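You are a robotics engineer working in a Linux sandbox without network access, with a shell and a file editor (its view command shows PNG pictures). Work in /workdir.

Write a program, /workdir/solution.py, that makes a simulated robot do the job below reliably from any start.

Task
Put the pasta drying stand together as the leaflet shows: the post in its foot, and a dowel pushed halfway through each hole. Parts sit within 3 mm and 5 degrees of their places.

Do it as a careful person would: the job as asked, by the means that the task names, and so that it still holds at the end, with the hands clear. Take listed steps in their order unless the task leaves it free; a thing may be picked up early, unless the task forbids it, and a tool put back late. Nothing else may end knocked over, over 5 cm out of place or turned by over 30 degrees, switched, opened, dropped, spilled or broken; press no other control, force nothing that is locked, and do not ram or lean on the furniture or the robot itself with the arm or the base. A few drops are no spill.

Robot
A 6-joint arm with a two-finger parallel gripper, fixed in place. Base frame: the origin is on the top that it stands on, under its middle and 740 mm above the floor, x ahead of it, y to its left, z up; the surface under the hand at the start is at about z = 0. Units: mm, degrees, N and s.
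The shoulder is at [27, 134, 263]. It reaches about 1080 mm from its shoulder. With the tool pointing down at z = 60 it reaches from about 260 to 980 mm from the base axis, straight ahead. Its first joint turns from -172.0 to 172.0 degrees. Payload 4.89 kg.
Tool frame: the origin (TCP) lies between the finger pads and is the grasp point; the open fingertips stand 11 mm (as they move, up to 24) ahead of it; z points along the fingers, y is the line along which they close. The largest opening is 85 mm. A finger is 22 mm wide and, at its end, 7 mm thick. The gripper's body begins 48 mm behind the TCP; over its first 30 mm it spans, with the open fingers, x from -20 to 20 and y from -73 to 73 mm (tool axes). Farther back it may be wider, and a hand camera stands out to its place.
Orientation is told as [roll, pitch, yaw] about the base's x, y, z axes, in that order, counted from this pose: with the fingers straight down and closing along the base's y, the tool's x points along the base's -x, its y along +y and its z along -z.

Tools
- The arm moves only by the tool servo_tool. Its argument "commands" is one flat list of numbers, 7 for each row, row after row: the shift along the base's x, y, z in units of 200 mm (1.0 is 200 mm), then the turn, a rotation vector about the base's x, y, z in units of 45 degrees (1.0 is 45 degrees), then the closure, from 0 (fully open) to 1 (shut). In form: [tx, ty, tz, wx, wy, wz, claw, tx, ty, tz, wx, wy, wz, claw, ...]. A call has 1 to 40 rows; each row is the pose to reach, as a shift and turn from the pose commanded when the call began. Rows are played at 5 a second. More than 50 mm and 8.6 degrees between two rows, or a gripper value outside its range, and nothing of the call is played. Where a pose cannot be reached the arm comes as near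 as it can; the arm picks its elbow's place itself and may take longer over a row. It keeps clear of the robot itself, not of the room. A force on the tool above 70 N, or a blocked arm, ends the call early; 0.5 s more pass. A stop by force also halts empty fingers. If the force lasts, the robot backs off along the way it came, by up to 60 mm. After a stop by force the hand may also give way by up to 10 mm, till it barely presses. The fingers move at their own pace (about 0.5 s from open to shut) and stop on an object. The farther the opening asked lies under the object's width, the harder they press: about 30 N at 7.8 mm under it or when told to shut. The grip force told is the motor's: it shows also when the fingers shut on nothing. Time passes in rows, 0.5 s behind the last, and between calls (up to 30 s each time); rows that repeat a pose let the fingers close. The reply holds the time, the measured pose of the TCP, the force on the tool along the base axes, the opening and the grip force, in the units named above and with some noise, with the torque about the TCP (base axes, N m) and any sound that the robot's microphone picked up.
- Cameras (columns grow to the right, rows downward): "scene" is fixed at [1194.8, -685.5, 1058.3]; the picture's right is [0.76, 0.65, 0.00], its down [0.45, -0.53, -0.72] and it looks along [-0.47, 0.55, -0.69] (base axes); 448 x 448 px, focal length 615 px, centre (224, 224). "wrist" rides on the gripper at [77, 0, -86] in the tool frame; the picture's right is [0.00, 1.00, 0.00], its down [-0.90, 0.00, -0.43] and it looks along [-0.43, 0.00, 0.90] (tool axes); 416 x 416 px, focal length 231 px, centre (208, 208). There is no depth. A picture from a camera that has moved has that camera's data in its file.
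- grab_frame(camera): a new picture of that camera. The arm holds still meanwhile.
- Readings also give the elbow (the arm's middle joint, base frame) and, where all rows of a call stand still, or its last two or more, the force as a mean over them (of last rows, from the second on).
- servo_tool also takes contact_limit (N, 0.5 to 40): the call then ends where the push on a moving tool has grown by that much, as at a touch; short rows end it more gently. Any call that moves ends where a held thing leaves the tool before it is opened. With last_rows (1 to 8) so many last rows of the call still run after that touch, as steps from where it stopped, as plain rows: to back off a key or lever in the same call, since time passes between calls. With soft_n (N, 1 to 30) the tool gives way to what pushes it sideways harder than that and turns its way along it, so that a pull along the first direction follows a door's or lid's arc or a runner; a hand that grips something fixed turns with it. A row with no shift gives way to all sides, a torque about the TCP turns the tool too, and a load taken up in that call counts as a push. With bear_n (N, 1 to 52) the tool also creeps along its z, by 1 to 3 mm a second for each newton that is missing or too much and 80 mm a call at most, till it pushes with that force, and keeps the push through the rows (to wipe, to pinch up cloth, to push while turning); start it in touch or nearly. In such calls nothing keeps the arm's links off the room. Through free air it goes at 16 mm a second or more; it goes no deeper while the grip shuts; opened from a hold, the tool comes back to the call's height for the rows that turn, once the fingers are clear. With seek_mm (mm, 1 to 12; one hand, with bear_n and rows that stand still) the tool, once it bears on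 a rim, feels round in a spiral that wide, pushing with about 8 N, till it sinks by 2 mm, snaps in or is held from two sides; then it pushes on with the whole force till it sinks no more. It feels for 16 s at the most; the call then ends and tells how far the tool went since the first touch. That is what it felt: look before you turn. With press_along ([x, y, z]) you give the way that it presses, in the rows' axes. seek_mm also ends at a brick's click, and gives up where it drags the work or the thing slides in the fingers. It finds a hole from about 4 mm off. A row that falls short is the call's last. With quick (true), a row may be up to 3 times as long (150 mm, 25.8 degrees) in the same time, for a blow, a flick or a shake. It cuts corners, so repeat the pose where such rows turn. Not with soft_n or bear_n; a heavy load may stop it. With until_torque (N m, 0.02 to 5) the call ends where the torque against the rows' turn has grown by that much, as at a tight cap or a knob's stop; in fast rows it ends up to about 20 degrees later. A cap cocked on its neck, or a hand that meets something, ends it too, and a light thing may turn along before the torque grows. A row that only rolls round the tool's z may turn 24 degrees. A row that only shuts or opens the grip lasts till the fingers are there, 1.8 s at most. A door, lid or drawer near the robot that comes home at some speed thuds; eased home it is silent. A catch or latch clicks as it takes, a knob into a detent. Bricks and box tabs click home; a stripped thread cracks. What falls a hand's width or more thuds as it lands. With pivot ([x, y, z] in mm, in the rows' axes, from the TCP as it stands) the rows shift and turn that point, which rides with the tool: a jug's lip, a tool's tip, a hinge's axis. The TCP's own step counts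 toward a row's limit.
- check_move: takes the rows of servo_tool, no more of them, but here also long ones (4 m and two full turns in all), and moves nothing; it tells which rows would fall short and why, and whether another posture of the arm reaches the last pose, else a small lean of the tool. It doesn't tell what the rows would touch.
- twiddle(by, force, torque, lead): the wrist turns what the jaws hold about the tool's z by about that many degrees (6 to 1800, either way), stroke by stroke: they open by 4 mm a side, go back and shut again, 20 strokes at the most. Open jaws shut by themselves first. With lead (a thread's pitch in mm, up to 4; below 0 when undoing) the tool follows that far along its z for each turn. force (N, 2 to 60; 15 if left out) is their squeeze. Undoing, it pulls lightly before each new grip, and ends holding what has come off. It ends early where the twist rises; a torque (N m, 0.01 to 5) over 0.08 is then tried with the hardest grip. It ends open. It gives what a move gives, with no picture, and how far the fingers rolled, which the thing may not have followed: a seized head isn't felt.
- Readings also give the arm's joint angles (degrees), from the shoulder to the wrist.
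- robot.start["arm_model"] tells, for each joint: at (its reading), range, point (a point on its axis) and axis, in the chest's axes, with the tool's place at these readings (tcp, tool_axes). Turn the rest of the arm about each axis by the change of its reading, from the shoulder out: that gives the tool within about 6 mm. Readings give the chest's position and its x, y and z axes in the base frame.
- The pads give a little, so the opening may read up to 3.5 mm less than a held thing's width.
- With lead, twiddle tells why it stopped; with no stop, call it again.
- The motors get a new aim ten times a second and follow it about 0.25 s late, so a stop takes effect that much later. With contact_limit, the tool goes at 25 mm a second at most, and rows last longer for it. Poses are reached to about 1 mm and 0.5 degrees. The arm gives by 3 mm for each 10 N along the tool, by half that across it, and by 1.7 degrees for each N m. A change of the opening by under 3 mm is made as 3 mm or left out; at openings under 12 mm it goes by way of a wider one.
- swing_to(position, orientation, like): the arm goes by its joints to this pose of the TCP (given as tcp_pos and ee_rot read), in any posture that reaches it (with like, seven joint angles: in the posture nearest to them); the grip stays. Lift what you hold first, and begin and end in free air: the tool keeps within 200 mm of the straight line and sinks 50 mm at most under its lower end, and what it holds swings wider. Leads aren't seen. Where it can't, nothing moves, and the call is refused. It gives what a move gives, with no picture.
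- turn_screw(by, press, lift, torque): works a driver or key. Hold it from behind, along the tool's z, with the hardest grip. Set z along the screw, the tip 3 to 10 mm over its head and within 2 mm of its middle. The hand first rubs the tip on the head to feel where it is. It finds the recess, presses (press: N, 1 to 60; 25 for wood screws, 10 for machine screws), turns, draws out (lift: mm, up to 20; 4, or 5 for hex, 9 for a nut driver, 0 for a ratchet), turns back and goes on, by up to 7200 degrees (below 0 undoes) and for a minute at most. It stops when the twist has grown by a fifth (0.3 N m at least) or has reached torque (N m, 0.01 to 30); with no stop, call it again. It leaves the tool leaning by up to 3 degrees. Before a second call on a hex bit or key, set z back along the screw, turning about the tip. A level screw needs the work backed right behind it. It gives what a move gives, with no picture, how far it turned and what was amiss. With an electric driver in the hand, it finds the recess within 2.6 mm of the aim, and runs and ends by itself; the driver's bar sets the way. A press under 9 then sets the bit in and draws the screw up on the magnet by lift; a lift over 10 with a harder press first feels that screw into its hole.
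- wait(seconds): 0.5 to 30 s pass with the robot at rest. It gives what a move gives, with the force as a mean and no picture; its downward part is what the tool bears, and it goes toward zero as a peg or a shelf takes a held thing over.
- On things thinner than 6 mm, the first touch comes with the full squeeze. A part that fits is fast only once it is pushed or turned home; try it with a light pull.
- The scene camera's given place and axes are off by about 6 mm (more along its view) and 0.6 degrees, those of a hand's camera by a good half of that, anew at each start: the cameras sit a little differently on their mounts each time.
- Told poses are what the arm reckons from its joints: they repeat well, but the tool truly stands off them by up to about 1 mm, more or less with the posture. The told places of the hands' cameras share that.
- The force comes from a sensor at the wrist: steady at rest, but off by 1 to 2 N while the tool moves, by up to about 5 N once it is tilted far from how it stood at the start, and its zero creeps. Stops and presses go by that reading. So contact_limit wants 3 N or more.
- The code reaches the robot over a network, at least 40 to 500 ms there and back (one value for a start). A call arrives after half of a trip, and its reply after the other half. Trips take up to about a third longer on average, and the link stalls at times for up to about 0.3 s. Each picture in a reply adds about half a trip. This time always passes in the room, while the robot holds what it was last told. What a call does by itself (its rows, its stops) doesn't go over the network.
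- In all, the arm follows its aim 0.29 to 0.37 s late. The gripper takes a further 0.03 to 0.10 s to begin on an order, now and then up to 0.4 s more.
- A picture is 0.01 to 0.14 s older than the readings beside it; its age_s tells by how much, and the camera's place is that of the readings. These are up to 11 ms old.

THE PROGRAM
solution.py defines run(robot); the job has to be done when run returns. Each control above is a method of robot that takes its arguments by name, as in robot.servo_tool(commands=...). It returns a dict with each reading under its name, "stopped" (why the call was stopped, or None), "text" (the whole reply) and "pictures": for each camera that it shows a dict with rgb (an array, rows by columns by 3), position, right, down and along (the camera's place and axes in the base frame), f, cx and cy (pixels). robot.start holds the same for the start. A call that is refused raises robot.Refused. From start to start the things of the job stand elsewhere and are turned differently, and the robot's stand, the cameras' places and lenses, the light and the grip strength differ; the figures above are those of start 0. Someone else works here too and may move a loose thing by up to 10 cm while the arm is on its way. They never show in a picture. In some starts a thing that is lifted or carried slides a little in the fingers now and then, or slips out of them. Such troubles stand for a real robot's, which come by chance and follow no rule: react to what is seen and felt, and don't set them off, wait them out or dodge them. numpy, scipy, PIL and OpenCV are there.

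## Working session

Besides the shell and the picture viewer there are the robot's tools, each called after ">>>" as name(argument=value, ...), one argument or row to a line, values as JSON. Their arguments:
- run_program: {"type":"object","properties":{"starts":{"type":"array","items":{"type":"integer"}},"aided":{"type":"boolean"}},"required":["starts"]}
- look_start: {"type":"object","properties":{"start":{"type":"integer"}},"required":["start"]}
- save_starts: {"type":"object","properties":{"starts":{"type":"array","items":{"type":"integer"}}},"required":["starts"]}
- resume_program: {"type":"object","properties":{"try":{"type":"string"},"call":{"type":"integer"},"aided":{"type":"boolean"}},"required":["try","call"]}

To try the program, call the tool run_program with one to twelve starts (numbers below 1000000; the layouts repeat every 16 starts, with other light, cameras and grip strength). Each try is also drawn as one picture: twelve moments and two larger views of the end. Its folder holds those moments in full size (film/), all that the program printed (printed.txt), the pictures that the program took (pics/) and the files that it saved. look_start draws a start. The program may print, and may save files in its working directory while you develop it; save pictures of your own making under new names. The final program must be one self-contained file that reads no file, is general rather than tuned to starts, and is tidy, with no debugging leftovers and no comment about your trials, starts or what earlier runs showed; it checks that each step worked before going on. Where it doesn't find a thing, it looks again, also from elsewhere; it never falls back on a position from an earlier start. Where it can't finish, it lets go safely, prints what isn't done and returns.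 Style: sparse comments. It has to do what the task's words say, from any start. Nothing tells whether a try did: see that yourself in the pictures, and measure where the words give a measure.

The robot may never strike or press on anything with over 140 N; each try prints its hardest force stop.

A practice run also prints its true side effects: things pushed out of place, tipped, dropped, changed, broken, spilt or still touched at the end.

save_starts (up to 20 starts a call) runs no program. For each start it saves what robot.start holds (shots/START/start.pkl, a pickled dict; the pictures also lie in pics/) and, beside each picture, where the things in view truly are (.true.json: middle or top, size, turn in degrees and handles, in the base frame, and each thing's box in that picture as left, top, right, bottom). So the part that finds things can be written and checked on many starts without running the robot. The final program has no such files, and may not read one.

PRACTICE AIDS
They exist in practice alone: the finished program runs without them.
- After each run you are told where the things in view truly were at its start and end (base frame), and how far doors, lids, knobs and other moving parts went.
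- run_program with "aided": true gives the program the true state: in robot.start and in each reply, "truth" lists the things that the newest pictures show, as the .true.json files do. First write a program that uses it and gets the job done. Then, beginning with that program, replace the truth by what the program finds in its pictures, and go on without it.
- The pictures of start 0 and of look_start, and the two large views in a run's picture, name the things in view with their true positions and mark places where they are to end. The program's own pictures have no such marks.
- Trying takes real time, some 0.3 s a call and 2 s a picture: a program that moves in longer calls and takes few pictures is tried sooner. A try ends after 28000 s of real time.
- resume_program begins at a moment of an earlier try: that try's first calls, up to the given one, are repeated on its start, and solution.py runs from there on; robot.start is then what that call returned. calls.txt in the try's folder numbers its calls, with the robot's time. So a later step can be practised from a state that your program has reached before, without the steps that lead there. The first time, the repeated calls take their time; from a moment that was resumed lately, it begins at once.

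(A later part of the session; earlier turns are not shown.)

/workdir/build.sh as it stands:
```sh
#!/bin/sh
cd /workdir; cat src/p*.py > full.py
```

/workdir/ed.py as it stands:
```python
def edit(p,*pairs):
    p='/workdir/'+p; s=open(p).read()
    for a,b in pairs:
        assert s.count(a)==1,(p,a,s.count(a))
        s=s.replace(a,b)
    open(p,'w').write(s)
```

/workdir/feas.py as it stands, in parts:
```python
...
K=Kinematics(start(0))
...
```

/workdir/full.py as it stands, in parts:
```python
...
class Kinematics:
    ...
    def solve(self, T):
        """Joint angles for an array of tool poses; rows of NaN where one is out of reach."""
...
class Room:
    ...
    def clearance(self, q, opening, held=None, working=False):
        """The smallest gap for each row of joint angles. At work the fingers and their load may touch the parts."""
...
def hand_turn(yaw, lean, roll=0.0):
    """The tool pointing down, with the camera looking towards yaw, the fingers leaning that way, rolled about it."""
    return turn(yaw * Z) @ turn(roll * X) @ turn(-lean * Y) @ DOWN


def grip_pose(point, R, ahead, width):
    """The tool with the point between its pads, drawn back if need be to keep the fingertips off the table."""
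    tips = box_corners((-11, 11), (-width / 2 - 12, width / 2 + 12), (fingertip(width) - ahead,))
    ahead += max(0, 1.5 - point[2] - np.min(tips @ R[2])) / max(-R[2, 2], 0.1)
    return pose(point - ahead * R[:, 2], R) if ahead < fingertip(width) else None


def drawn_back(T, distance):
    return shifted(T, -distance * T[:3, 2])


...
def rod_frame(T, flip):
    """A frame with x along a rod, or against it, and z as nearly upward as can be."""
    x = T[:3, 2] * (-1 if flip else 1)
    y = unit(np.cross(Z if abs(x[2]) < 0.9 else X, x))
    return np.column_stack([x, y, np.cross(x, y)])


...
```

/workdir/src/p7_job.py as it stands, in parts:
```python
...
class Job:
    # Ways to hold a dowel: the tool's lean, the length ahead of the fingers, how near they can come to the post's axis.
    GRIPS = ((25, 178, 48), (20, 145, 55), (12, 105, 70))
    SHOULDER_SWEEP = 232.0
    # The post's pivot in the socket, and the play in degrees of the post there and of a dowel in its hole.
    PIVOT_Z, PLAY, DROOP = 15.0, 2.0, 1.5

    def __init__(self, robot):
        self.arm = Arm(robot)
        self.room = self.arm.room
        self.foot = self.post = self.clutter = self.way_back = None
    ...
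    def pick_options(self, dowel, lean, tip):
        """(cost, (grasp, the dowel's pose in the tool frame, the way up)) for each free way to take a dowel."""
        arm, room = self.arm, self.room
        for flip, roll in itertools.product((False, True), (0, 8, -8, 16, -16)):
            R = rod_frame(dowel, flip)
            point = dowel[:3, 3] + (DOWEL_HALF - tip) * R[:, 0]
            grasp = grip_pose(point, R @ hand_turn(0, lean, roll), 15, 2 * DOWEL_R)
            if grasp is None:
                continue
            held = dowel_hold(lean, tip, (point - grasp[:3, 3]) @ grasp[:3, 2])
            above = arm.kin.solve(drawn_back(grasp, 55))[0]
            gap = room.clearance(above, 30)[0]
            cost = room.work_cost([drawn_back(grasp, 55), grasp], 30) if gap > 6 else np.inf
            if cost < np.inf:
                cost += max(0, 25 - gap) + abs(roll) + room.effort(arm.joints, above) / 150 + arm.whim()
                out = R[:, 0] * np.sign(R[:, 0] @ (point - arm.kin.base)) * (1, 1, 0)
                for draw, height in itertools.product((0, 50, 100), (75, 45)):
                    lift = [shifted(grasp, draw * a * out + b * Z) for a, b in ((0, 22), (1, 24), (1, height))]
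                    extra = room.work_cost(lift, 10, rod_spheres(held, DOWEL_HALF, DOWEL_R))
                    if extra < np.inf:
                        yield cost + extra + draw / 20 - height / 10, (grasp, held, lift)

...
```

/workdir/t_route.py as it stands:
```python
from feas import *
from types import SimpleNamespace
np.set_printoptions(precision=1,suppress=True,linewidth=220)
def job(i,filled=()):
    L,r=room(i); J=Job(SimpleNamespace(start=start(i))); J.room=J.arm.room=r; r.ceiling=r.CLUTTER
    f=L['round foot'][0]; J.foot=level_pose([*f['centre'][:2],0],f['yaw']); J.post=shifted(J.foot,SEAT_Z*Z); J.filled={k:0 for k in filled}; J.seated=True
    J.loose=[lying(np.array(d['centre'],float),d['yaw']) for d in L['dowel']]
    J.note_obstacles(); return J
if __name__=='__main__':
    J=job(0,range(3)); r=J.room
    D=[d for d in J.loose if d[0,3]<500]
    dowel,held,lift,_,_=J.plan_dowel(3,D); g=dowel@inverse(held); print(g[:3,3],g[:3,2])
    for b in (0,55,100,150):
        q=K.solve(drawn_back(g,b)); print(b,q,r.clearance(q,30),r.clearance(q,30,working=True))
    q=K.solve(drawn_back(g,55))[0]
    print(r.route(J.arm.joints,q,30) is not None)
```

```bash
cd /workdir; cat > t_six3.py <<'E'
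from t_route import *
import sys
for i in map(int,sys.argv[1:]):
    J=job(i); r=J.room; arm=J.arm
    for d in J.loose[:3]:
      print('L',i,d[:3,3])
      for lean,tip in ((25,178),(20,145),(12,105),(0,145),(0,105),(-15,145),(-15,105),(35,178),(35,145),(35,105)):
        row=[]
        for flip in (0,1):
          for roll in (0,8,-8,16,-16,24,-24):
            R=rod_frame(d,flip); point=d[:3,3]+(DOWEL_HALF-tip)*R[:,0]
            g=grip_pose(point,R@hand_turn(0,lean,roll),15,10)
            if g is None: row.append('   x'); continue
            q=K.solve([drawn_back(g,55),g]); row.append('%4d'%max(-99,r.clearance(q,30,working=True).min()))
          row.append(' |')
        print('  ',lean,tip,''.join(row))
E
python t_six3.py 2 8
```

```text
L 2 [ 262. -832.   21.]
   25 178  -99 -99 -99 -99 -99 -99 -99 | -61 -55 -61 -46 -49 -50 -23 |
   20 145  -99 -99 -99 -99 -99 -99 -99 | -50 -48 -53 -26 -39 -11 -23 |
   12 105  -99 -99   0 -99   0 -99   2 | -12 -15 -19 -11 -18  -2  -9 |
   0 145    0 -99  -1 -99   0 -99   3 |   4   2  -1   4  -1  11   5 |
   0 105    2 -99   0 -99   5 -99  13 |  -4  -6 -10  -6  -9  -1  -3 |
   -15 145  -25 -99 -27 -99 -18 -99  -3 | -99 -99 -99 -99 -99 -99 -99 |
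   -15 105  -39 -42 -38 -99 -21 -99   0 | -99 -99 -99 -99 -99 -99 -99 |
   35 178  -99 -99 -99 -99 -99 -99 -99 | -55 -46 -56 -55 -54 -47 -31 |
   35 145  -99 -99 -99 -99 -99 -99 -99 | -63 -52 -56 -48 -53 -48 -31 |
   35 105  -99 -99 -99 -99 -99 -99 -99 | -60 -52 -58 -32 -53 -25 -34 |
L 2 [ 216. -841.   21.]
   25 178  -99 -99 -99 -99 -99 -99 -99 | -61 -39 -59 -55 -58 -42 -63 |
   20 145  -99 -99 -99 -99 -99 -99 -99 | -40 -15 -55 -11 -48  -3 -54 |
   12 105    1 -99   5 -99  12 -99  22 | -13  -3 -18   9 -26  24 -32 |
   0 145    0  -2   5 -99  14 -99  24 |   3  11   0  21  -8  34 -13 |
   0 105    1  -2  11 -99  24 -99  36 |  -5   0  -7   8 -16  19 -21 |
   -15 145  -24 -30  -9 -35   8 -35  26 | -99 -99 -99 -99 -99 -99 -99 |
   -15 105  -32 -44 -11 -44   3 -46  11 | -99 -99 -99 -99 -99 -99 -99 |
   35 178  -99 -99 -99 -99 -99 -99 -99 | -57 -43 -46 -53 -53 -56 -57 |
   35 145  -99 -99 -99 -99 -99 -99 -99 | -59 -39 -56 -58 -60 -43 -61 |
   35 105  -99 -99 -99 -99 -99 -99 -99 | -39 -25 -60 -30 -50 -26 -61 |
L 2 [ 172. -850.   21.]
   25 178  -99 -99 -99 -99 -99 -99 -99 | -35 -60 -66 -33 -55 -12 -65 |
   20 145  -99 -99 -99 -99 -99 -99 -99 |  -7 -11 -32   0 -51  24 -50 |
   12 105    8   0  19 -99  31 -99 -99 |   0  17 -15  35 -27  41 -35 |
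   0 145    7  -2  20  -9  33 -99  42 |  13  28   0  44  -8  42 -17 |
   0 105   15   0  30  -8  46 -99  42 |   2  14  -8  28 -15  40 -25 |
   -15 145   -4 -23  17 -37  37 -37  40 | -99 -99 -99 -99 -99 -99 -99 |
   -15 105   -4 -28   5 -46  15 -43  34 | -99 -99 -99 -99 -99 -99 -99 |
   35 178  -99 -99 -99 -99 -99 -99 -99 | -39 -60 -54 -43 -51 -21 -56 |
   35 145  -99 -99 -99 -99 -99 -99 -99 | -39 -57 -59 -34 -45 -15 -63 |
   35 105  -99 -99 -99 -99 -99 -99 -99 | -19 -30 -31 -19 -52   3 -59 |
L 8 [ 132. -839.   21.]
   25 178  -99 -99 -99 -99 -99 -99 -99 | -62 -64 -43 -55 -20 -47   3 |
   20 145  -99 -99 -99 -99 -99 -99 -99 | -46 -46 -32 -47 -16 -27   3 |
   12 105  -99 -99 -99 -99  10  20   8 |  -9  -7  -6 -12   2 -11  16 |
   0 145  -99 -99 -99 -99   5 -99   5 |   9  10  11   5  17   6  28 |
   0 105  -99 -99 -99 -99   3 -99   6 |   4   6   4   2   9   1  16 |
   -15 145  -99 -99 -99 -99 -99 -99 -99 |   0   5  -1   0 -99  -2 -99 |
   -15 105  -99 -99 -99 -99 -99 -99 -99 | -99 -99 -99 -99 -99 -99 -99 |
   35 178  -99 -99 -99 -99 -99 -99 -99 | -59 -54 -46 -47 -22 -58   0 |
   35 145  -99 -99 -99 -99 -99 -99 -99 | -59 -58 -47 -54 -26 -53  -3 |
   35 105  -99 -99 -99 -99 -99 -99 -99 | -64 -56 -51 -58 -28 -40  -8 |
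L 8 [  84. -838.   21.]
   25 178  -99 -99 -99 -99 -99 -99 -99 | -63 -63 -58 -39 -55 -54 -34 |
   20 145  -99 -99 -99 -99 -99 -99 -99 | -49 -37 -43 -15 -43 -14 -32 |
   12 105  -99 -99  15 -99  18 -99  23 |  -8  -6 -10   1 -15  11 -11 |
   0 145  -99 -99  10 -99  15 -99  21 |  10  11   7  17   3  25   5 |
   0 105  -99 -99   9 -99  16 -99  27 |   6   7   2  11  -2  17  -1 |
   -15 145  -99 -99 -99 -99 -99 -99   9 |   4   5   0   7  -7  10 -99 |
   -15 105  -99 -99 -99 -99 -10 -99   0 | -99 -99 -99 -99 -99 -99 -99 |
   35 178  -99 -99 -99 -99 -99 -99 -99 | -55 -54 -61 -51 -63 -51 -38 |
   35 145  -99 -99 -99 -99 -99 -99 -99 | -62 -59 -62 -41 -57 -55 -42 |
   35 105  -99 -99 -99 -99 -99 -99 -99 | -61 -45 -52 -26 -65 -30 -44 |
L 8 [  40. -837.   21.]
   25 178  -99 -99 -99 -99 -99 -99 -99 | -65 -35 -55 -58 -61 -40 -59 |
   20 145  -99 -99 -99 -99 -99 -99 -99 | -30  -7 -48 -12 -40  -1 -58 |
   12 105   16 -99  23 -99  32 -99  41 |  -3   8 -11  22 -16  25 -26 |
   0 145   11 -99  20 -99  30 -99  38 |  13  23   6  34   1  38  -6 |
   0 105   11 -99  22 -99  36 -99  39 |   8  16   3  26  -2  37 -11 |
   -15 145  -14 -24   1 -24  19 -99  27 |   6  12   2  18  -3  26 -15 |
   -15 105  -23 -37  -2 -33   2 -99  12 | -99 -99 -99 -99 -99 -99 -99 |
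   35 178  -99 -99 -99 -99 -99 -99 -99 | -60 -39 -44 -54 -60 -53 -58 |
   35 145  -99 -99 -99 -99 -99 -99 -99 | -62 -35 -50 -59 -62 -39 -59 |
   35 105  -99 -99 -99 -99 -99 -99 -99 | -35 -20 -56 -32 -59 -23 -63 |
```

View /workdir/shots/2/pics/000_scene.png

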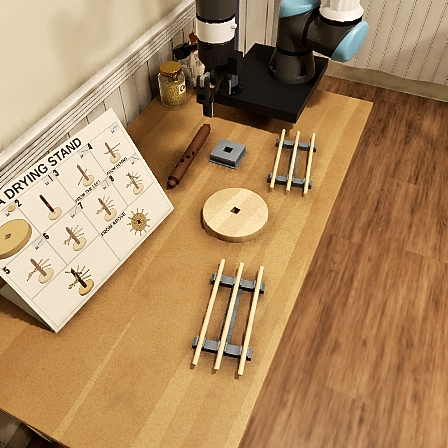

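```bash
cd /workdir; cat > t_six3.py <<'E'
from t_route import *
import sys
for i in map(int,sys.argv[1:]):
    J=job(i); r=J.room; arm=J.arm
    for d in J.loose[:1]:
      print('L',i,d[:3,3])
      for lean,tip in itertools.product((12,6,0,-6),(105,145,178,230)):
        row=[]
        for flip in (0,1):
          for roll in (-32,-24,-16,-8,0,8,16,24,32):
            R=rod_frame(d,flip); point=d[:3,3]+(DOWEL_HALF-tip)*R[:,0]
            g=grip_pose(point,R@hand_turn(0,lean,roll),15,10)
            if g is None: row.append('   x'); continue
            q=K.solve([drawn_back(g,55),g]); row.append('%4d'%max(-99,r.clearance(q,30,working=True).min()))
          row.append(' |')
        print('  %3d %3d'%(lean,tip),''.join(row))
E
python t_six3.py 2 8; cat shots/2/pics/000_scene.true.json | head -c 2500
```

```text
L 2 [ 262. -832.   21.]
   12 105    9   2   0   0 -99 -99 -99 -99   8 |   6  -9 -18 -19 -12 -15 -11  -2  10 |
   12 145  -99 -99 -99 -99 -99 -99 -99 -99 -99 |   6 -11 -25 -27 -21 -22 -14   0  16 |
   12 178  -99 -99 -99 -99 -99 -99 -99 -99 -99 |   3 -13 -35 -42 -37 -35 -19  -4   1 |
   12 230  -99 -99 -99 -99 -99 -99 -99 -99 -99 |   6 -17 -44 -57 -54 -41 -44 -43 -45 |
    6 105   20  13   7   5   7 -99 -99 -99 -99 |   7  -1  -9 -11  -6  -8  -5   2  12 |
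    6 145   -2  -6 -10 -10 -99 -99 -99 -99 -99 |  11   0 -10 -13  -8 -10  -4   7  21 |
    6 178  -99 -99 -99 -99 -99 -99 -99 -99 -99 |  10  -5 -16 -22 -18 -18  -7   9  23 |
    6 230  -99 -99 -99 -99 -99 -99 -99 -99 -99 |   7 -13 -35 -47 -44 -37 -20 -15 -19 |
    0 105   22  13   5   0   2 -99 -99 -99 -99 |   7  -3  -9 -10  -4  -6  -6  -1   6 |
    0 145   10   3   0  -1   0 -99 -99 -99 -99 |  16   5  -1  -1   4   2   4  11  21 |
    0 178   -9 -16 -19 -19 -99 -99 -99 -99 -99 |  17   4  -4  -5  -1  -2   3  13  27 |
    0 230  -99 -99 -99 -99 -99 -99 -99 -99 -99 |  13  -5 -19 -21 -19 -17  -3   9   9 |
   -6 105   22   6  -5 -11 -10 -99 -99 -99 -99 | -99 -99 -99 -23 -17 -19 -21 -99 -99 |
   -6 145   15   3  -4  -7  -5 -99 -99 -99 -99 |  13   5   2   1   5   4   6  10  15 |
   -6 178    3  -6 -12 -13 -11 -99 -99 -99 -99 |  20  10   6   5   9   7  11  17  26 |
   -6 230  -99 -99 -99 -99 -99 -99 -99 -99 -99 |  18   7  -4  -7  -3  -3   4  18  32 |
L 8 [ 132. -839.   21.]
   12 105   10   8  10 -99 -99 -99 -99  20 -99 |  26  16   2  -6  -9  -7 -12 -11  -4 |
   12 145  -99 -99 -99 -99 -99 -99 -99 -99 -99 |  30  16  -1 -14 -18 -18 -22 -17  -4 |
   12 178  -99 -99 -99 -99 -99 -99 -99 -99 -99 |  31  12  -6 -26 -34 -35 -37 -23  -9 |
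   12 230  -99 -99 -99 -99 -99 -99 -99 -99 -99 |  33  10 -13 -42 -59 -56 -45 -47 -53 |
    6 105   15  10  10 -99 -99 -99 -99  28  37 |  29  18  10   3   0   1  -3  -2   3 |
    6 145    4   0   1 -99 -99 -99 -99  10 -99 |  36  22  11   0  -4  -4  -8  -5   4 |
    6 178  -99 -27 -26 -99 -99 -99 -99 -99 -99 |  37  20   5  -6 -13 -15 -18  -9   3 |
    6 230  -99 -99 -99 -99 -99 -99 -99 -99 -99 |  37  14  -5 -27 -40 -42 -39 -21 -25 |
    0 105   11   6   3 -99 -99 -99 -99 -99  37 |  23  16   9   4   4   6   2   1   3 |
    0 145    7   5   5 -99 -99 -99 -99 -99  28 |  36  28  17  11   9  10   5   6  10 |
    0 178   -4  -6  -5 -99 -99 -99 -99 -99 -99 |  37  29  16   6   3   3   0   1   9 |
    0 230  -99 -99 -99 -99 -99 -99 -99 -99 -99 |  37  24   4  -9 -14 -17 -18  -8   5 |
   -6 105    3  -6 -99 -99 -99 -99 -99 -99 -99 | -99 -99  -2  -4  -2   2  -1  -3  -3 |
   -6 145    3  -2 -99 -99 -99 -99 -99 -99 -99 |  33  25  18  16  14  15  10  10  13 |
   -6 178   -2  -5 -99 -99 -99 -99 -99 -99 -99 |  37  32  23  17  15  14  10  12  16 |
   -6 230  -27 -99 -99 -99 -99 -99 -99 -99 -99 |  37  30  18   6   0   0  -3   1  13 |
{"time_s": 0.0, "things": [{"name": "round foot", "centre": [112.0, -574.0, 14.0], "size": [169.0, 169.0, 28.0], "yaw": 78.0, "tilt": 0, "foot_top_z": [0.0, 28.0], "box": [203, 188, 268, 243]}, {"name": "drilled post", "centre": [-103.0, -414.0, 17.0], "size": [34.0, 34.0, 285.0], "yaw": 5.0, "tilt": 90, "foot_top_z": [-2.0, 36.0], "box": [167, 123, 211, 188]}, {"name": "dowel", "centre": [262.0, -832.0, 21.0], "size": [260.0, 10.0, 10.0], "yaw": 102.0, "tilt": 8, "foot_top_z": [15.0, 27.0], "box": [238, 266, 264, 376]}, {"name": "dowel", "centre": [216.0, -841.0, 21.0], "size": [260.0, 10.0, 10.0], "yaw": 102.0, "tilt": 8, "foot_top_z": [15.0, 27.0], "box": [214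, 262, 244, 371]}, {"name": "dowel", "centre": [172.0, -850.0, 21.0], "size": [260.0, 10.0, 10.0], "yaw": 102.0, "tilt": 8, "foot_top_z": [15.0, 27.0], "box": [192, 259, 225, 366]}, {"name": "dowel", "centre": [230.0, -307.0, 21.0], "size": [260.0, 10.0, 10.0], "yaw": 102.0, "tilt": 8, "foot_top_z": [15.0, 27.0], "box": [303, 133, 315, 194]}, {"name": "dowel", "centre": [183.0, -317.0, 21.0], "size": [260.0, 10.0, 10.0], "yaw": 102.0, "tilt": 8, "foot_top_z": [15.0, 27.0], "box": [286, 131, 300, 192]}, {"name": "dowel", "centre": [140.0, -326.0, 21.0], "size": [260.0, 10.0, 10.0], "yaw": 102.0, "tilt": 8, "foot_top_z": [15.0, 27.0], "box": [270, 129, 285, 189]}, {"name": "post block", "centre": [-5.0, -360.0, 13.0], "size": [90.0, 90.0, 26.0], "yaw": 90.0, "tilt": 0, "foot_top_z": [0.0, 26.0], "box": [208, 138, 247, 170]}, {"name": "dowel rest", "centre": [184.0, -317.0, 11.0], "size": [180.0, 124.0, 22.0], "yaw": 102.0, "tilt": 0, "foot_top_z": [0.0, 22.0], "box": [267, 138, 317, 189]}, {"name": "leaflet", "centre": [-171.0, -810.0, 133.0], "size": [420.0, 193.0, 265.0], "yaw": 82.0, "tilt": 0, "foot_top_z": [0.0, 265.0], "box": [0, 108, 174, 333]}]}
```

```bash
cd /workdir; python - <<'E'
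from ed import edit
edit('src/p7_job.py',
("GRIPS = ((25, 178, 48), (20, 145, 55), (12, 105, 70))","GRIPS = ((25, 178, 48), (20, 145, 55), (12, 145, 70), (12, 105, 70), (6, 115, 78))"),
("for flip, roll in itertools.product((False, True), (0, 8, -8, 16, -16)):","for flip, roll in itertools.product((False, True), (0, 8, -8, 16, -16, 24, -24, 32, -32)):"))
E
./build.sh; (timeout 550 python sim.py 2 8 0 1 3 4 5 7 > s1.txt 2>&1 & timeout 550 python sim.py 6 9 10 11 12 13 14 15 > s2.txt 2>&1; wait); cat s1.txt s2.txt | cut -c1-200
```

```text
  dowels done 18s
L 2 (180, 0)/75 (0, 0)/75 (0, 0)/75 (0, 0)/130 (0, 0)/130 (0, 0)/130 rows 2812 27s
  dowels done 12s
L 8 (180, 0)/75 (180, 0)/75 (180, 0)/130 (180, 0)/75 (180, 0)/130 (180, 0)/130 rows 2937 16s
  dowels done 14s
L 0 (180, -12)/130 (180, 24)/130 (180, 0)/130 (180, 0)/130 (180, 0)/130 (180, 0)/130 rows 2688 23s
  dowels done 14s
L 1 (0, 0)/130 (0, 0)/75 (0, 0)/75 (180, 0)/130 (180, 0)/130 (180, 0)/130 rows 2693 24s
  dowels done 12s
L 3 (0, 0)/130 (0, 0)/130 (0, 0)/130 (0, 0)/130 (0, 0)/130 (180, 24)/130 rows 2766 20s
  dowels done 13s
L 4 (180, 0)/75 (180, 0)/75 (180, 0)/75 (180, 0)/130 (180, 0)/130 (0, 0)/130 rows 2911 21s
  dowels done 35s
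L 5 (0, 0)/90 (180, 0)/130 (180, 0)/130 (0, 0)/90 (180, 0)/90 (180, 0)/90 rows 3015 43s
  dowels done 13s
L 7 (0, 0)/130 (0, 0)/130 (180, 12)/90 (180, 0)/130 (0, 0)/130 (180, 0)/130 rows 2678 22s
d4: no free way for the arm
  dowels done 134s
L 6 (180, 0)/130 (0, 0)/90 (0, 0)/75 (0, 0)/130 (0, 0)/75 (0, 0)/130 rows 3081 141s
  dowels done 14s
L 9 (0, 24)/90 (0, 0)/130 (0, 0)/90 (0, 0)/90 (0, 0)/130 (0, 0)/130 rows 2827 22s
  dowels done 10s
L 10 (180, 0)/130 (180, 0)/130 (180, -12)/130 (180, 0)/130 (0, 0)/130 (0, 0)/130 rows 2599 17s
  dowels done 11s
L 11 (0, 0)/75 (0, 0)/75 (0, 0)/90 (0, 0)/130 (0, 0)/130 (0, -12)/130 rows 2926 15s
  dowels done 15s
L 12 (180, 0)/130 (180, 0)/130 (180, 0)/130 (0, 0)/130 (0, 0)/130 (0, 0)/130 rows 2779 22s
  dowels done 14s
L 13 (0, 0)/130 (0, 0)/130 (180, 0)/130 (0, 0)/130 (0, 0)/130 (180, 12)/130 rows 2778 23s
  dowels done 25s
L 14 (0, 0)/90 (0, 0)/130 (180, 0)/130 (0, 0)/130 (0, 0)/130 (0, -24)/130 rows 2710 33s
  dowels done 15s
L 15 (0, 0)/130 (180, 0)/130 (180, 0)/90 (180, 0)/130 (0, 0)/130 (180, 0)/130 rows 2820 24s
```

>>> run_program(
  starts=[82,71,73,78],
  aided=true,
)

```text
start 82: the program ran to its end; ended at 645 s after 229 calls; force stops 0; side effects: pasta dowel1 is still touched; picture: runs/025_start82/film.png
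truly, at the start (base frame, mm): round foot middle [112.0, -574.0, 14.0], turned 78.0 degrees; drilled post middle [-103.0, -414.0, 17.0], turned 5.0 degrees; dowel middle [263.0, -832.0, 21.0], turned 102.0 degrees; dowel middle [216.0, -841.0, 21.0], turned 102.0 degrees; dowel middle [173.0, -850.0, 21.0], turned 102.0 degrees; dowel middle [230.0, -307.0, 21.0], turned 102.0 degrees; dowel middle [184.0, -317.0, 21.0], turned 102.0 degrees; dowel middle [140.0, -326.0, 21.0], turned 102.0 degrees; dowel rest middle [184.0, -317.0, 11.0], turned 102.0 degrees
truly, at the end (base frame, mm): round foot middle [107.0, -575.0, 14.0], turned 79.0 degrees; drilled post middle [107.0, -575.0, 148.0], turned 169.0 degrees; dowel middle [263.0, -841.0, 21.0], turned 100.0 degrees; dowel middle [213.0, -649.0, 347.0], turned 77.0 degrees; dowel middle [172.0, -851.0, 21.0], turned 100.0 degrees; dowel middle [230.0, -307.0, 21.0], turned 102.0 degrees; dowel middle [184.0, -317.0, 21.0], turned 102.0 degrees; dowel middle [140.0, -326.0, 21.0], turned 102.0 degrees; dowel rest middle [217.0, -843.0, 11.0], turned 100.0 degrees
dowel 1: the dowel did not go into the hole
dowel 1: the dowel did not go into the hole
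dowel 1: the dowel did not go into the hole
dowel 1: the dowel did not go into the hole
ABORTED
real time 663 s, cpu 31 s

start 71: the program ran to its end; ended at 312 s after 141 calls; force stops 0; side effects: none; picture: runs/025_start71/film.png
truly, at the start (base frame, mm): round foot middle [555.0, 17.0, 14.0], turned -73.0 degrees; drilled post middle [448.0, -201.0, 17.0], turned 46.0 degrees; dowel middle [808.0, 247.0, 21.0], turned -163.0 degrees; dowel middle [822.0, 201.0, 21.0], turned -163.0 degrees; dowel middle [836.0, 159.0, 21.0], turned -163.0 degrees; dowel middle [354.0, 278.0, 21.0], turned 165.0 degrees; dowel middle [341.0, 232.0, 21.0], turned 165.0 degrees; dowel middle [330.0, 189.0, 21.0], turned 165.0 degrees; orzo jar middle [170.0, -295.0, 63.0], turned -170.0 degrees; leaflet middle [826.0, -249.0, 133.0], turned -180.0 degrees; post block middle [360.0, -5.0, 13.0], turned 180.0 degrees
truly, at the end (base frame, mm): round foot middle [555.0, 17.0, 14.0], turned -73.0 degrees; drilled post middle [555.0, 16.0, 148.0], turned 107.0 degrees; dowel middle [556.0, 16.0, 128.0], turned 107.0 degrees; dowel middle [827.0, 198.0, 21.0], turned -162.0 degrees; dowel middle [840.0, 155.0, 21.0], turned -162.0 degrees; dowel middle [354.0, 278.0, 21.0], turned 165.0 degrees; dowel middle [341.0, 232.0, 21.0], turned 165.0 degrees; dowel middle [330.0, 189.0, 21.0], turned 165.0 degrees; dowel rest middle [826.0, 198.0, 11.0], turned -162.0 degrees; dowel rest middle [342.0, 233.0, 11.0], turned 165.0 degrees
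post: the post is not where it was
post: the post is not where it was
dowel 2: the fingers met something
ABORTED
real time 279 s, cpu 24 s

start 73: the program ran to its end; ended at 526 s after 195 calls; force stops 0; side effects: pasta dowel0 is still touched; picture: runs/025_start73/film.png
truly, at the start (base frame, mm): round foot middle [143.0, -531.0, 14.0], turned 83.0 degrees; drilled post middle [-53.0, -414.0, 17.0], turned -152.0 degrees; dowel middle [267.0, -788.0, 21.0], turned 81.0 degrees; dowel middle [220.0, -780.0, 21.0], turned 81.0 degrees; dowel middle [176.0, -773.0, 21.0], turned 81.0 degrees; dowel middle [273.0, -235.0, 21.0], turned 84.0 degrees; dowel middle [226.0, -230.0, 21.0], turned 84.0 degrees; dowel middle [182.0, -225.0, 21.0], turned 84.0 degrees
truly, at the end (base frame, mm): round foot middle [143.0, -533.0, 14.0], turned 84.0 degrees; drilled post middle [143.0, -533.0, 148.0], turned -96.0 degrees; dowel middle [222.0, -705.0, 151.0], turned 115.0 degrees; dowel middle [222.0, -780.0, 21.0], turned 81.0 degrees; dowel middle [177.0, -773.0, 21.0], turned 80.0 degrees; dowel middle [273.0, -235.0, 21.0], turned 84.0 degrees; dowel middle [227.0, -230.0, 21.0], turned 84.0 degrees; dowel middle [143.0, -534.0, 128.0], turned 85.0 degrees; dowel rest middle [222.0, -780.0, 11.0], turned 81.0 degrees; leaflet middle [-164.0, -838.0, 133.0], turned 102.0 degrees
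dowel 2: the dowel has shifted in the fingers
dowel 2: the dowel has shifted in the fingers
dowel 2: the dowel has shifted in the fingers
ABORTED
real time 494 s, cpu 26 s

start 78: the program ran to its end; ended at 756 s after 340 calls; force stops 0; side effects: none; picture: runs/025_start78/film.png
truly, at the start (base frame, mm): round foot middle [533.0, -296.0, 14.0], turned -22.0 degrees; drilled post middle [780.0, -345.0, 17.0], turned 71.0 degrees; dowel middle [271.0, -396.0, 21.0], turned 3.0 degrees; dowel middle [269.0, -349.0, 21.0], turned 3.0 degrees; dowel middle [267.0, -304.0, 21.0], turned 3.0 degrees; dowel middle [827.0, -277.0, 21.0], turned 2.0 degrees; dowel middle [825.0, -230.0, 21.0], turned 2.0 degrees; dowel middle [824.0, -185.0, 21.0], turned 2.0 degrees; orzo jar middle [930.0, 195.0, 63.0], turned 10.0 degrees; post block middle [740.0, -95.0, 13.0], turned 0.0 degrees; durum flour bag middle [1070.0, 185.0, 90.0], turned -8.0 degrees; dowel rest middle [825.0, -231.0, 11.0], turned 2.0 degrees; leaflet middle [418.0, 11.0, 133.0], turned -6.0 degrees
truly, at the end (base frame, mm): round foot middle [533.0, -298.0, 14.0], turned -20.0 degrees; drilled post middle [533.0, -298.0, 148.0], turned -110.0 degrees; dowel middle [271.0, -397.0, 21.0], turned 2.0 degrees; dowel middle [533.0, -298.0, 224.0], turned -171.0 degrees; dowel middle [529.0, -296.0, 200.0], turned -20.0 degrees; dowel middle [534.0, -299.0, 176.0], turned 130.0 degrees; dowel middle [533.0, -297.0, 152.0], turned -80.0 degrees; dowel middle [533.0, -299.0, 128.0], turned 72.0 degrees
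looking round: the leaflet was not found again
post: the post has shifted in the fingers
post: the post has shifted in the fingers
dowel 5: the dowel was not seen in its hole
ABORTED
real time 722 s, cpu 38 s
```

```bash
cd /workdir; cut -c1-190 runs/025_start82/out.txt | sed -n 1,150p
```

```text
> survey [] #0 0s
  > rise [] #1 1s
  find_leaflet [4, 6] none
  > look_round [] #6 7s
  find_leaflet [4, 6, 9, 11, 13, 15] [ -76.8 -822.8    0.1]
  find_post [4, 6, 9, 11, 13, 15] [-103.5 -414.4   17. ]ERR [-0.5 -0.4  0. ] yaw
  > make_room [] #15 28s
  > calibrate [] #15 28s
    = {}
> seat_post [] #31 51s
  > take_post [] #31 51s
    > locate_post [] #31 51s
      find_post [34] [-102.7 -414.9   17. ]ERR [ 0.3 -0.9  0. ] yaw
    > plan_post [] #34 56s
      = [ 5.  13.6 14.4] z [-0.2 -0.7 -0.7] [-0.2  0.7 -0.7] aside False
    fit POST [37] share 0.82 moved [ 1.  -0.9  0. ] [-1.3  0.   0. ] ERR [-0.5 -2.   0. ] yaw 4.6/-85.4 true 5.0 tilt 90.0 true 90
    fit POST [34, 37] share 0.83 moved [ 0.1 -0.8 -0.1] [ 0.5 -0.2  1.3] ERR [-0.3 -1.8 -0.7] yaw 4.5/-85.5 true 5.0 tilt 90.5 true 90
    > take [34.0] #37 62s
      #38 [ -90.2 -454.3   54.2] F [ 1.2 -3.4  2.2] w 46.0 T [0.08, -0.01, 0.09]
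      #39 [ -98.5 -430.2   29.8] F [ 1.2 -3.1  2.6] w 46.0 T [0.04, -0.07, 0.07]
      #40 [ -98.5 -430.3   29.8] F [ 1.5 -3.1  3.1] w 34.0 T [-0.02, -0.08, 0.06]
      #41 [ -90.3 -454.7   93.5] F [ 1.7 -3.   2.1] w 33.6 T [-0.11, -0.08, 0.08]
  > look_at_held_post [] #43 76s
    fit POST [43] share 0.78 moved [0.2 0.8 0.2] [-0.  -0.1  0.5] ERR [-0.7 -1.2  0.5] yaw -8.1/-105.3 true -8.0 tilt 70.0 true 69
  fit FOOT [43] share 0.91 moved [ 0.3  0.2 -0.1] [-0.   0.   0.4] ERR [ 0.4  0.2 -0.3] yaw -11.2/-99.8 true 78.0 tilt 0.0 true 0
  > look_at_held_post [] #46 90s
    fit POST [46] share 0.60 moved [ 0.2  0.  -0.6] [-0.1  0.  -1.1] ERR [-0.2  0.2  0.3] yaw 167.2/-96.0 true 168.0 tilt 0.2 true 1
  > lower_post [] #46 90s
    #47 [ 104.2 -586.   195.7] F [-0.4 -2.   0.8] w 33.6 T [-0.07, 0.03, 0.08]
    #48 [ 105.  -586.8  192.4] F [-0.3 -2.1  0.4] w 33.6 T [0.03, 0.01, 0.11]
    #49 STOP stopped in row 6: the force on the tool changed by as much as was asked; the commanded pose now lies on the row's line, as far along as the tool got ['tcp_pos: [104.7, -586.8, 1
    #50 [  98.9 -585.9  182.4] F [-0.4 -2.1  9. ] w 34.0 T [-0.4, -0.5, -0.08]
    #51 [  97.5 -584.7  181.6] F [ 0.1 -2.8  6. ] w 34.0 T [-0.2, -0.05, -0.18]
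    = False
  > look_at_held_post [] #54 133s
    fit POST [54] share 0.64 moved [-0.7  0.4  0.9] [-0.4  0.9  3.5] ERR [-0.4  0.5  1.1] yaw 172.0/-149.8 true 172.0 tilt 0.8 true 1
  > lower_post [] #54 133s
    #55 [ 103.7 -585.8  195.6] F [-0.2 -1.9  0.8] w 34.0 T [-0.07, 0.08, 0.13]
    #56 [ 103.7 -585.6  191.7] F [ 0.2 -2.1  1.7] w 34.0 T [-0.1, 0.14, 0.16]
    #57 STOP stopped in row 6: the force on the tool changed by as much as was asked; the commanded pose now lies on the row's line, as far along as the tool got ['tcp_pos: [104.0, -585.3, 1
    #58 [  98.8 -588.6  184.1] F [-0.3 -1.8  8.9] w 33.6 T [-0.01, 0.03, 0.15]
    #59 [  99.3 -588.   184. ] F [-1.1 -2.6  5.8] w 33.6 T [-0.17, 0.09, 0.07]
    = False
  > look_at_held_post [] #62 182s
    fit POST [62] share 0.68 moved [-2. -1.  1.] [-1.4  1.3  6. ] ERR [ 1.3 -0.6 -1.9] yaw 72.0/-29.8 true 72.0 tilt 68.3 true 67
  fit FOOT [62] share 0.88 moved [-3.4  1.1 -0. ] [-0.  -0.   0.5] ERR [-0.   0.9 -0.2] yaw -11.2/-101.4 true 80.0 tilt 0.0 true 0
  > look_at_held_post [] #64 191s
    fit POST [64] share 0.69 moved [-0.   0.8  0.1] [-0.5  0.1  1.5] ERR [0.4 1.3 0.4] yaw 170.4/-93.0 true 168.0 tilt 0.8 true 1
  > lower_post [] #64 191s
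    #65 [  98.7 -584.2  195. ] F [ 0.1 -2.2  0.8] w 33.6 T [0.0, 0.15, 0.19]
    #66 [  98.2 -584.9  190.6] F [-0.2 -1.6  1.1] w 33.6 T [-0.08, 0.14, 0.1]
    #67 STOP stopped in row 7: the force on the tool changed by as much as was asked; the commanded pose now lies on the row's line, as far along as the tool got ['tcp_pos: [97.6, -584.6, 18
    #68 STOP stopped in row 5: it sank and bears again, or is held from two sides; the commanded pose is now the measured one ['tcp_pos: [95.5, -587.1, 166.1]', 'ft_force: [-0.4, -0.9, 1.8]'
    #69 [  95.2 -587.3  162.9] F [-0.4 -1.   2.1] w 33.6 T [-0.03, 0.04, -0.12]
    = True
  > release [52] #69 217s
  > check_stand [(0, 3)] #71 221s
    fit DISC [74] share 0.90 moved [-1.5 -3.9 -0. ] [-0. -0. -0.] ERR [-0.2 -0.7 -0.2] yaw -11.2/-101.7 true 79.0 tilt 0.0 true 0
    fit DISC [76] share 0.94 moved [-0.7  0.3 -0. ] [-0. -0.  0.] ERR [-0.9 -0.3 -0.2] yaw -11.2/-102.0 true 79.0 tilt 0.0 true 0
    fit DISC [74, 76] share 0.92 moved [-0.3  0.1 -0. ] [-0. -0. -0.] ERR [-0.5 -0.5 -0.3] yaw -11.2/-102.4 true 79.0 tilt 0.0 true 0
    fit SEATED_POST [74, 76] share 0.93 moved [-0.   0.2 -0.1] [-0.1  0.1  0. ] ERR [-0.3 -0.1 -0.6] yaw 168.9/45.4 true 169.0 tilt 0.1 true 0
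> fill_hole [0] #76 229s
  > insert_dowel [0] #76 229s
    > take_dowel [0] #76 229s
      > locate_dowel [0] #76 229s
        > plan_dowel [0] #77 230s
          = [ 268.1 -834.7   21. ] ((0, 0), 75) draw [0. 0. 2.]
        find_dowels [79] [ 263. -832.   21.]ERR [-0.  0. -0.] yaw 10 | [ 172.6 -850.9   21. ]ERR [-0.4 -0.9 -0. ] yaw | [ 216.3 -841.1   21. ]ERR [ 0.3 -0.1 -0. ] yaw
        > plan_dowel [0] #79 234s
          = [ 263. -832.   21.] ((0, 0), 75) draw [0. 0. 2.]
      fit HELD_DOWEL [82] share 0.93 moved [-0.8  0.1  0. ] [-0.  -0.  -0.1] ERR [-0.1  0.8  0. ] yaw -168.3/-78.3 true 102.0 tilt 90.0 true 8
      > take [10.0] #82 240s
        #83 [ 283.2 -800.9   62.6] F [ 1.7  0.  -1. ] w 30.4 T [-0.07, 0.3, -0.05]
        #84 [ 266.5 -811.5   33.6] F [ 1.4  0.1 -0.5] w 30.4 T [-0.06, 0.19, -0.04]
        #85 [ 266.6 -811.5   33.8] F [ 1.3  0.2 -0.5] w 9.6 T [-0.09, 0.16, -0.01]
        #86 [ 266.9 -812.   108.4] F [ 1.1  0.1 -1.2] w 9.6 T [-0.05, 0.2, -0.08]
    > aim [0, 0, 0] #86 249s
      fit HELD_DOWEL [88] share 0.20 moved [ 0.8  0.1 -1.8] [ 0.  -1.1  0. ] ERR [ 2.2 -0.4 -0.5] yaw -11.3/168.7 true -11.0 tilt 90.8 true 23
      fit HELD_DOWEL [88] share 0.20 moved [ 0.5  0.1 -1.2] [ 0.  -1.4  0. ] ERR [ 5.5 -1.1 -0.1] yaw -11.2/168.7 true -11.0 tilt 90.5 true 23
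      fit HELD_DOWEL [88] share 0.20 moved [ 0.2  0.1 -0.2] [ 0.1 -1.7  0. ] ERR [-3.3  0.7  0.1] yaw -11.0/168.6 true -11.0 tilt 90.2 true 23
      fit HELD_DOWEL [88] share 0.20 moved [ 0.2  0.1 -0.4] [ 0.1 -1.7  0. ] ERR [ 8.6 -1.7  0.2] yaw -11.1/168.6 true -11.0 tilt 90.2 true 23
      fit HELD_DOWEL [88] share 0.20 moved [0.1 0.1 0. ] [ 0.1 -1.7  0. ] ERR [-7.5  1.5  0.3] yaw -11.1/168.6 true -11.0 tilt 90.2 true 23
      fit HELD_DOWEL [88] share 0.20 moved [ 0.9  0.1 -1.3] [ 0.  -4.9  0. ] ERR [ 1.7 -0.3 -0.7] yaw -11.4/168.7 true -11.0 tilt 91.0 true 23
      fit HELD_DOWEL [88] share 0.20 moved [ 0.5  0.1 -0.3] [ 0.  -5.1  0. ] ERR [ 4.7 -0.9 -0.2] yaw -11.4/168.7 true -11.0 tilt 90.8 true 23
      fit HELD_DOWEL [88] share 0.20 moved [ 1.1  0.1 -1.8] [ 0.  -4.5  0. ] ERR [-1.8  0.4 -1.1] yaw -11.3/168.7 true -11.0 tilt 91.4 true 23
      fit HELD_DOWEL [88] share 0.90 moved [0.1 0.1 0.6] [ 0.  -5.4  0. ] ERR [ 7.6 -1.5  0.2] yaw -11.4/168.7 true -11.0 tilt 90.5 true 23
      fit SEATED_POST [88] share 0.00 moved [0. 0. 0.] [0. 0. 0.] ERR [-0.3 -0.1 -0.6] yaw 168.9/45.4 true 169.0 tilt 0.1 true 0
    > check_stand [] #88 257s
      fit DISC [91] share 0.90 moved [ 0.8  0.5 -0. ] [0. 0. 0.] ERR [ 0.4 -0.2 -0.3] yaw -11.2/-101.3 true 79.0 tilt 0.0 true 0
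      fit DISC [91] share 0.90 moved [ 0.8  0.5 -0. ] [0. 0. 0.] ERR [ 0.4 -0.2 -0.3] yaw -11.2/-101.3 true 79.0 tilt 0.0 true 0
      fit SEATED_POST [91] share 0.98 moved [-0.3  0.1  0.1] [-0.1 -0.4 -0.1] ERR [-0.9  0.1 -0.4] yaw 168.7/173.1 true 169.0 tilt 0.4 true 0
    > aim [0, 0, 24] #91 265s
      fit HELD_DOWEL [93] share 0.20 moved [0.3 0.1 0.5] [ 0.1 -0.2  0. ] ERR [ 7.  -1.5  0.7] yaw -97.3/168.7 true -11.0 tilt 91.8 true 47
      fit HELD_DOWEL [93] share 0.20 moved [-0.1  0.1  1.5] [ 0.1 -0.4  0. ] ERR [ 9.9 -1.9  1.1] yaw -97.9/168.6 true -11.0 tilt 91.6 true 47
      fit HELD_DOWEL [93] share 0.20 moved [ 0.7  0.1 -0.7] [0.1 0.1 0. ] ERR [ 4.2 -1.1  0.2] yaw -96.8/168.8 true -11.0 tilt 92.0 true 47
      fit HELD_DOWEL [93] share 0.80 moved [-0.5  0.1  2.8] [ 0.1 -0.7  0. ] ERR [12.6 -2.3  1.6] yaw -98.5/168.5 true -11.0 tilt 91.3 true 47
      fit HELD_DOWEL [93] share 0.80 moved [ 1.   0.1 -1.5] [0.1 0.3 0. ] ERR [ 1.1 -0.7 -0.3] yaw -96.1/168.9 true -11.0 tilt 92.2 true 47
      fit HELD_DOWEL [93] share 0.82 moved [0.3 0.1 1.3] [ 0.1 -4.   0. ] ERR [ 6.1 -1.3  0.6] yaw -96.8/168.8 true -11.0 tilt 92.0 true 47
      fit SEATED_POST [93] share 0.00 moved [0. 0. 0.] [0. 0. 0.] ERR [-0.9  0.1 -0.4] yaw 168.7/173.1 true 169.0 tilt 0.4 true 0
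    > check_stand [] #93 271s
      fit DISC [96] share 0.85 moved [ 0.1 -0.1 -0. ] [-0.  0.  0.] ERR [ 0.4 -0.3 -0.3] yaw -11.2/-99.6 true 79.0 tilt 0.0 true 0
      fit DISC [96] share 0.85 moved [ 0.1 -0.1 -0. ] [-0.  0.  0.] ERR [ 0.4 -0.3 -0.3] yaw -11.2/-99.7 true 79.0 tilt 0.0 true 0
      fit SEATED_POST [96] share 0.98 moved [-0.3 -0.   0. ] [-0.  -0.4  0.1] ERR [-0.7 -0.1 -0.5] yaw 168.8/172.5 true 169.0 tilt 0.4 true 0
    > aim [0, 0, 24] #96 280s
      fit HELD_DOWEL [98] share 0.80 moved [ 1.   0.  -1.4] [0.  0.5 0. ] ERR [ 8.1 -1.7  0.4] yaw -95.4/168.9 true -10.0 tilt 92.6 true 50
      fit HELD_DOWEL [98] share 0.79 moved [ 0.5  0.  -0.1] [-0.   0.2  0. ] ERR [10.8 -2.   1. ] yaw -96.0/168.8 true -10.0 tilt 92.4 true 50
      fit HELD_DOWEL [98] share 0.80 moved [ 1.2 -0.  -2.3] [-0.   0.8  0. ] ERR [ 5.  -1.2 -0.1] yaw -94.6/169.0 true -10.0 tilt 92.9 true 50
      fit HELD_DOWEL [98] share 0.79 moved [0.1 0.  1.1] [ 0. -0.  0.] ERR [13.5 -2.4  1.5] yaw -96.6/168.7 true -10.0 tilt 92.1 true 50
      fit HELD_DOWEL [98] share 0.80 moved [ 1.8  0.  -3.5] [-0.   1.1  0. ] ERR [ 2.3 -1.  -0.8] yaw -93.9/169.2 true -10.0 tilt 93.1 true 50
      fit SEATED_POST [98] share 0.00 moved [0. 0. 0.] [0. 0. 0.] ERR [-0.7 -0.1 -0.5] yaw 168.8/172.5 true 169.0 tilt 0.4 true 0
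    > check_stand [] #98 286s
      fit DISC [101] share 0.88 moved [ 0.  0. -0.] [-0.  0.  0.] ERR [ 0.5 -0.2 -0.3] yaw -11.2/-98.7 true 79.0 tilt 0.0 true 0
      fit DISC [101] share 0.88 moved [ 0.  0. -0.] [-0.  0.  0.] ERR [ 0.5 -0.2 -0.3] yaw -11.2/-98.7 true 79.0 tilt 0.0 true 0
      fit SEATED_POST [101] share 0.98 moved [-0.3  0.   0. ] [-0.  -0.3  0.1] ERR [-0.5 -0.1 -0.5] yaw 168.9/173.2 true 169.0 tilt 0.3 true 0
    > aim [0, 0, 0] #101 295s
      fit HELD_DOWEL [103] share 0.89 moved [ 0.2 -0.  -1.2] [-0.   0.4 -0. ] ERR [ 3.9 -1.1 -0.9] yaw -15.5/168.9 true -11.0 tilt 92.6 true 27
      fit SEATED_POST [103] share 0.00 moved [0. 0. 0.] [0. 0. 0.] ERR [-0.5 -0.1 -0.5] yaw 168.9/173.2 true 169.0 tilt 0.3 true 0
    > check_stand [] #103 301s
      fit DISC [106] share 0.90 moved [-0.5  0.2 -0. ] [-0.  0. -0.] ERR [ 0.   0.  -0.3] yaw -11.2/-97.8 true 79.0 tilt 0.0 true 0
      fit DISC [106] share 0.90 moved [-0.5  0.2 -0. ] [-0.  0. -0.] ERR [ 0.   0.  -0.3] yaw -11.2/-97.8 true 79.0 tilt 0.0 true 0
      fit SEATED_POST [106] share 0.96 moved [-0.3  0.1  0.1] [-0.  -0.4 -0.1] ERR [-1.1  0.2 -0.4] yaw 168.8/179.3 true 169.0 tilt 0.4 true 0
    > aim [0, 0, 0] #106 309s
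      fit HELD_DOWEL [108] share 0.85 moved [-0.3 -0.  -0.1] [ 0.   1.5 -0. ] ERR [ 5.5 -0.8 -1.3] yaw -12.8/168.7 true -11.0 tilt 93.6 true 28
      fit SEATED_POST [108] share 0.00 moved [-0.  0.  0.] [0. 0. 0.] ERR [-1.1  0.2 -0.4] yaw 168.8/179.3 true 169.0 tilt 0.4 true 0
    > check_stand [] #108 315s
      fit DISC [111] share 0.87 moved [ 0.1  0.3 -0. ] [-0.  0. -0.] ERR [ 0.1  0.3 -0.3] yaw -11.2/-96.9 true 79.0 tilt 0.0 true 0
      fit DISC [111] share 0.87 moved [ 0.1  0.3 -0. ] [-0.  0. -0.] ERR [ 0.1  0.3 -0.3] yaw -11.2/-96.9 true 79.0 tilt 0.0 true 0
      fit SEATED_POST [111] share 0.97 moved [-0.3  0.1  0.1] [ 0.  -0.4 -0.1] ERR [-1.   0.4 -0.4] yaw 168.6/-178.2 true 169.0 tilt 0.4 true 0
    !! the dowel did not go into the hole
  !! the dowel did not go into the hole
> let_go [] #111 323s
  #113 STOP stopped in row 18: the force on the tool changed by as much as was asked; the commanded pose now lies on the row's line, as far along as the tool got ['tcp_pos: [266.5, -812.4, 4
  > release [30] #113 333s
> fill_hole [0] #115 337s
  > insert_dowel [0] #115 337s
    > take_dowel [0] #115 337s
      > locate_dowel [0] #115 337s
        > plan_dowel [0] #116 339s
          = [ 263. -832.   21.] ((0, 0), 75) draw [0. 0. 2.]
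        find_dowels [118] [ 172.2 -850.4   21. ]ERR [-0.8 -0.4  0. ] yaw | [ 263.  -835.1   21. ]ERR [ 0.  -0.1 -0. ] yaw | [ 216.1 -841.4   21. ]ERR [-0.9 -0.4 -0. ] yaw
        > plan_dowel [0] #118 342s
          = [ 263.  -835.1   21. ] ((0, 0), 75) draw [0. 0. 2.]
      fit HELD_DOWEL [121] share 0.95 moved [-0.6  0.   0. ] [-0.  -0.  -0.1] ERR [-0.1  0.5  0. ] yaw -168.4/-78.4 true 102.0 tilt 90.0 true 9
      > take [10.0] #121 347s
        #122 [ 283.6 -803.9   62.4] F [ 1.7 -0.5 -1.4] w 30.4 T [0.0, 0.36, -0.12]
        #123 [ 266.3 -815.5   33.3] F [ 0.9 -0.3 -1.3] w 30.4 T [-0.06, 0.2, -0.03]
        #124 [ 266.3 -815.4   33.4] F [ 0.6 -0.4 -1.1] w 9.6 T [0.0, 0.17, -0.05]
        #125 [ 267.  -815.4  108.9] F [ 1.4  0.2 -1.3] w 9.6 T [-0.08, 0.24, -0.06]
    > aim [0, 0, 0] #125 355s
      fit HELD_DOWEL [127] share 0.20 moved [ 0.3  0.1 -1.2] [ 0.  -0.8 -0. ] ERR [ 1.4 -0.3 -0.4] yaw 8.7/168.6 true -11.0 tilt 91.3 true 23
```

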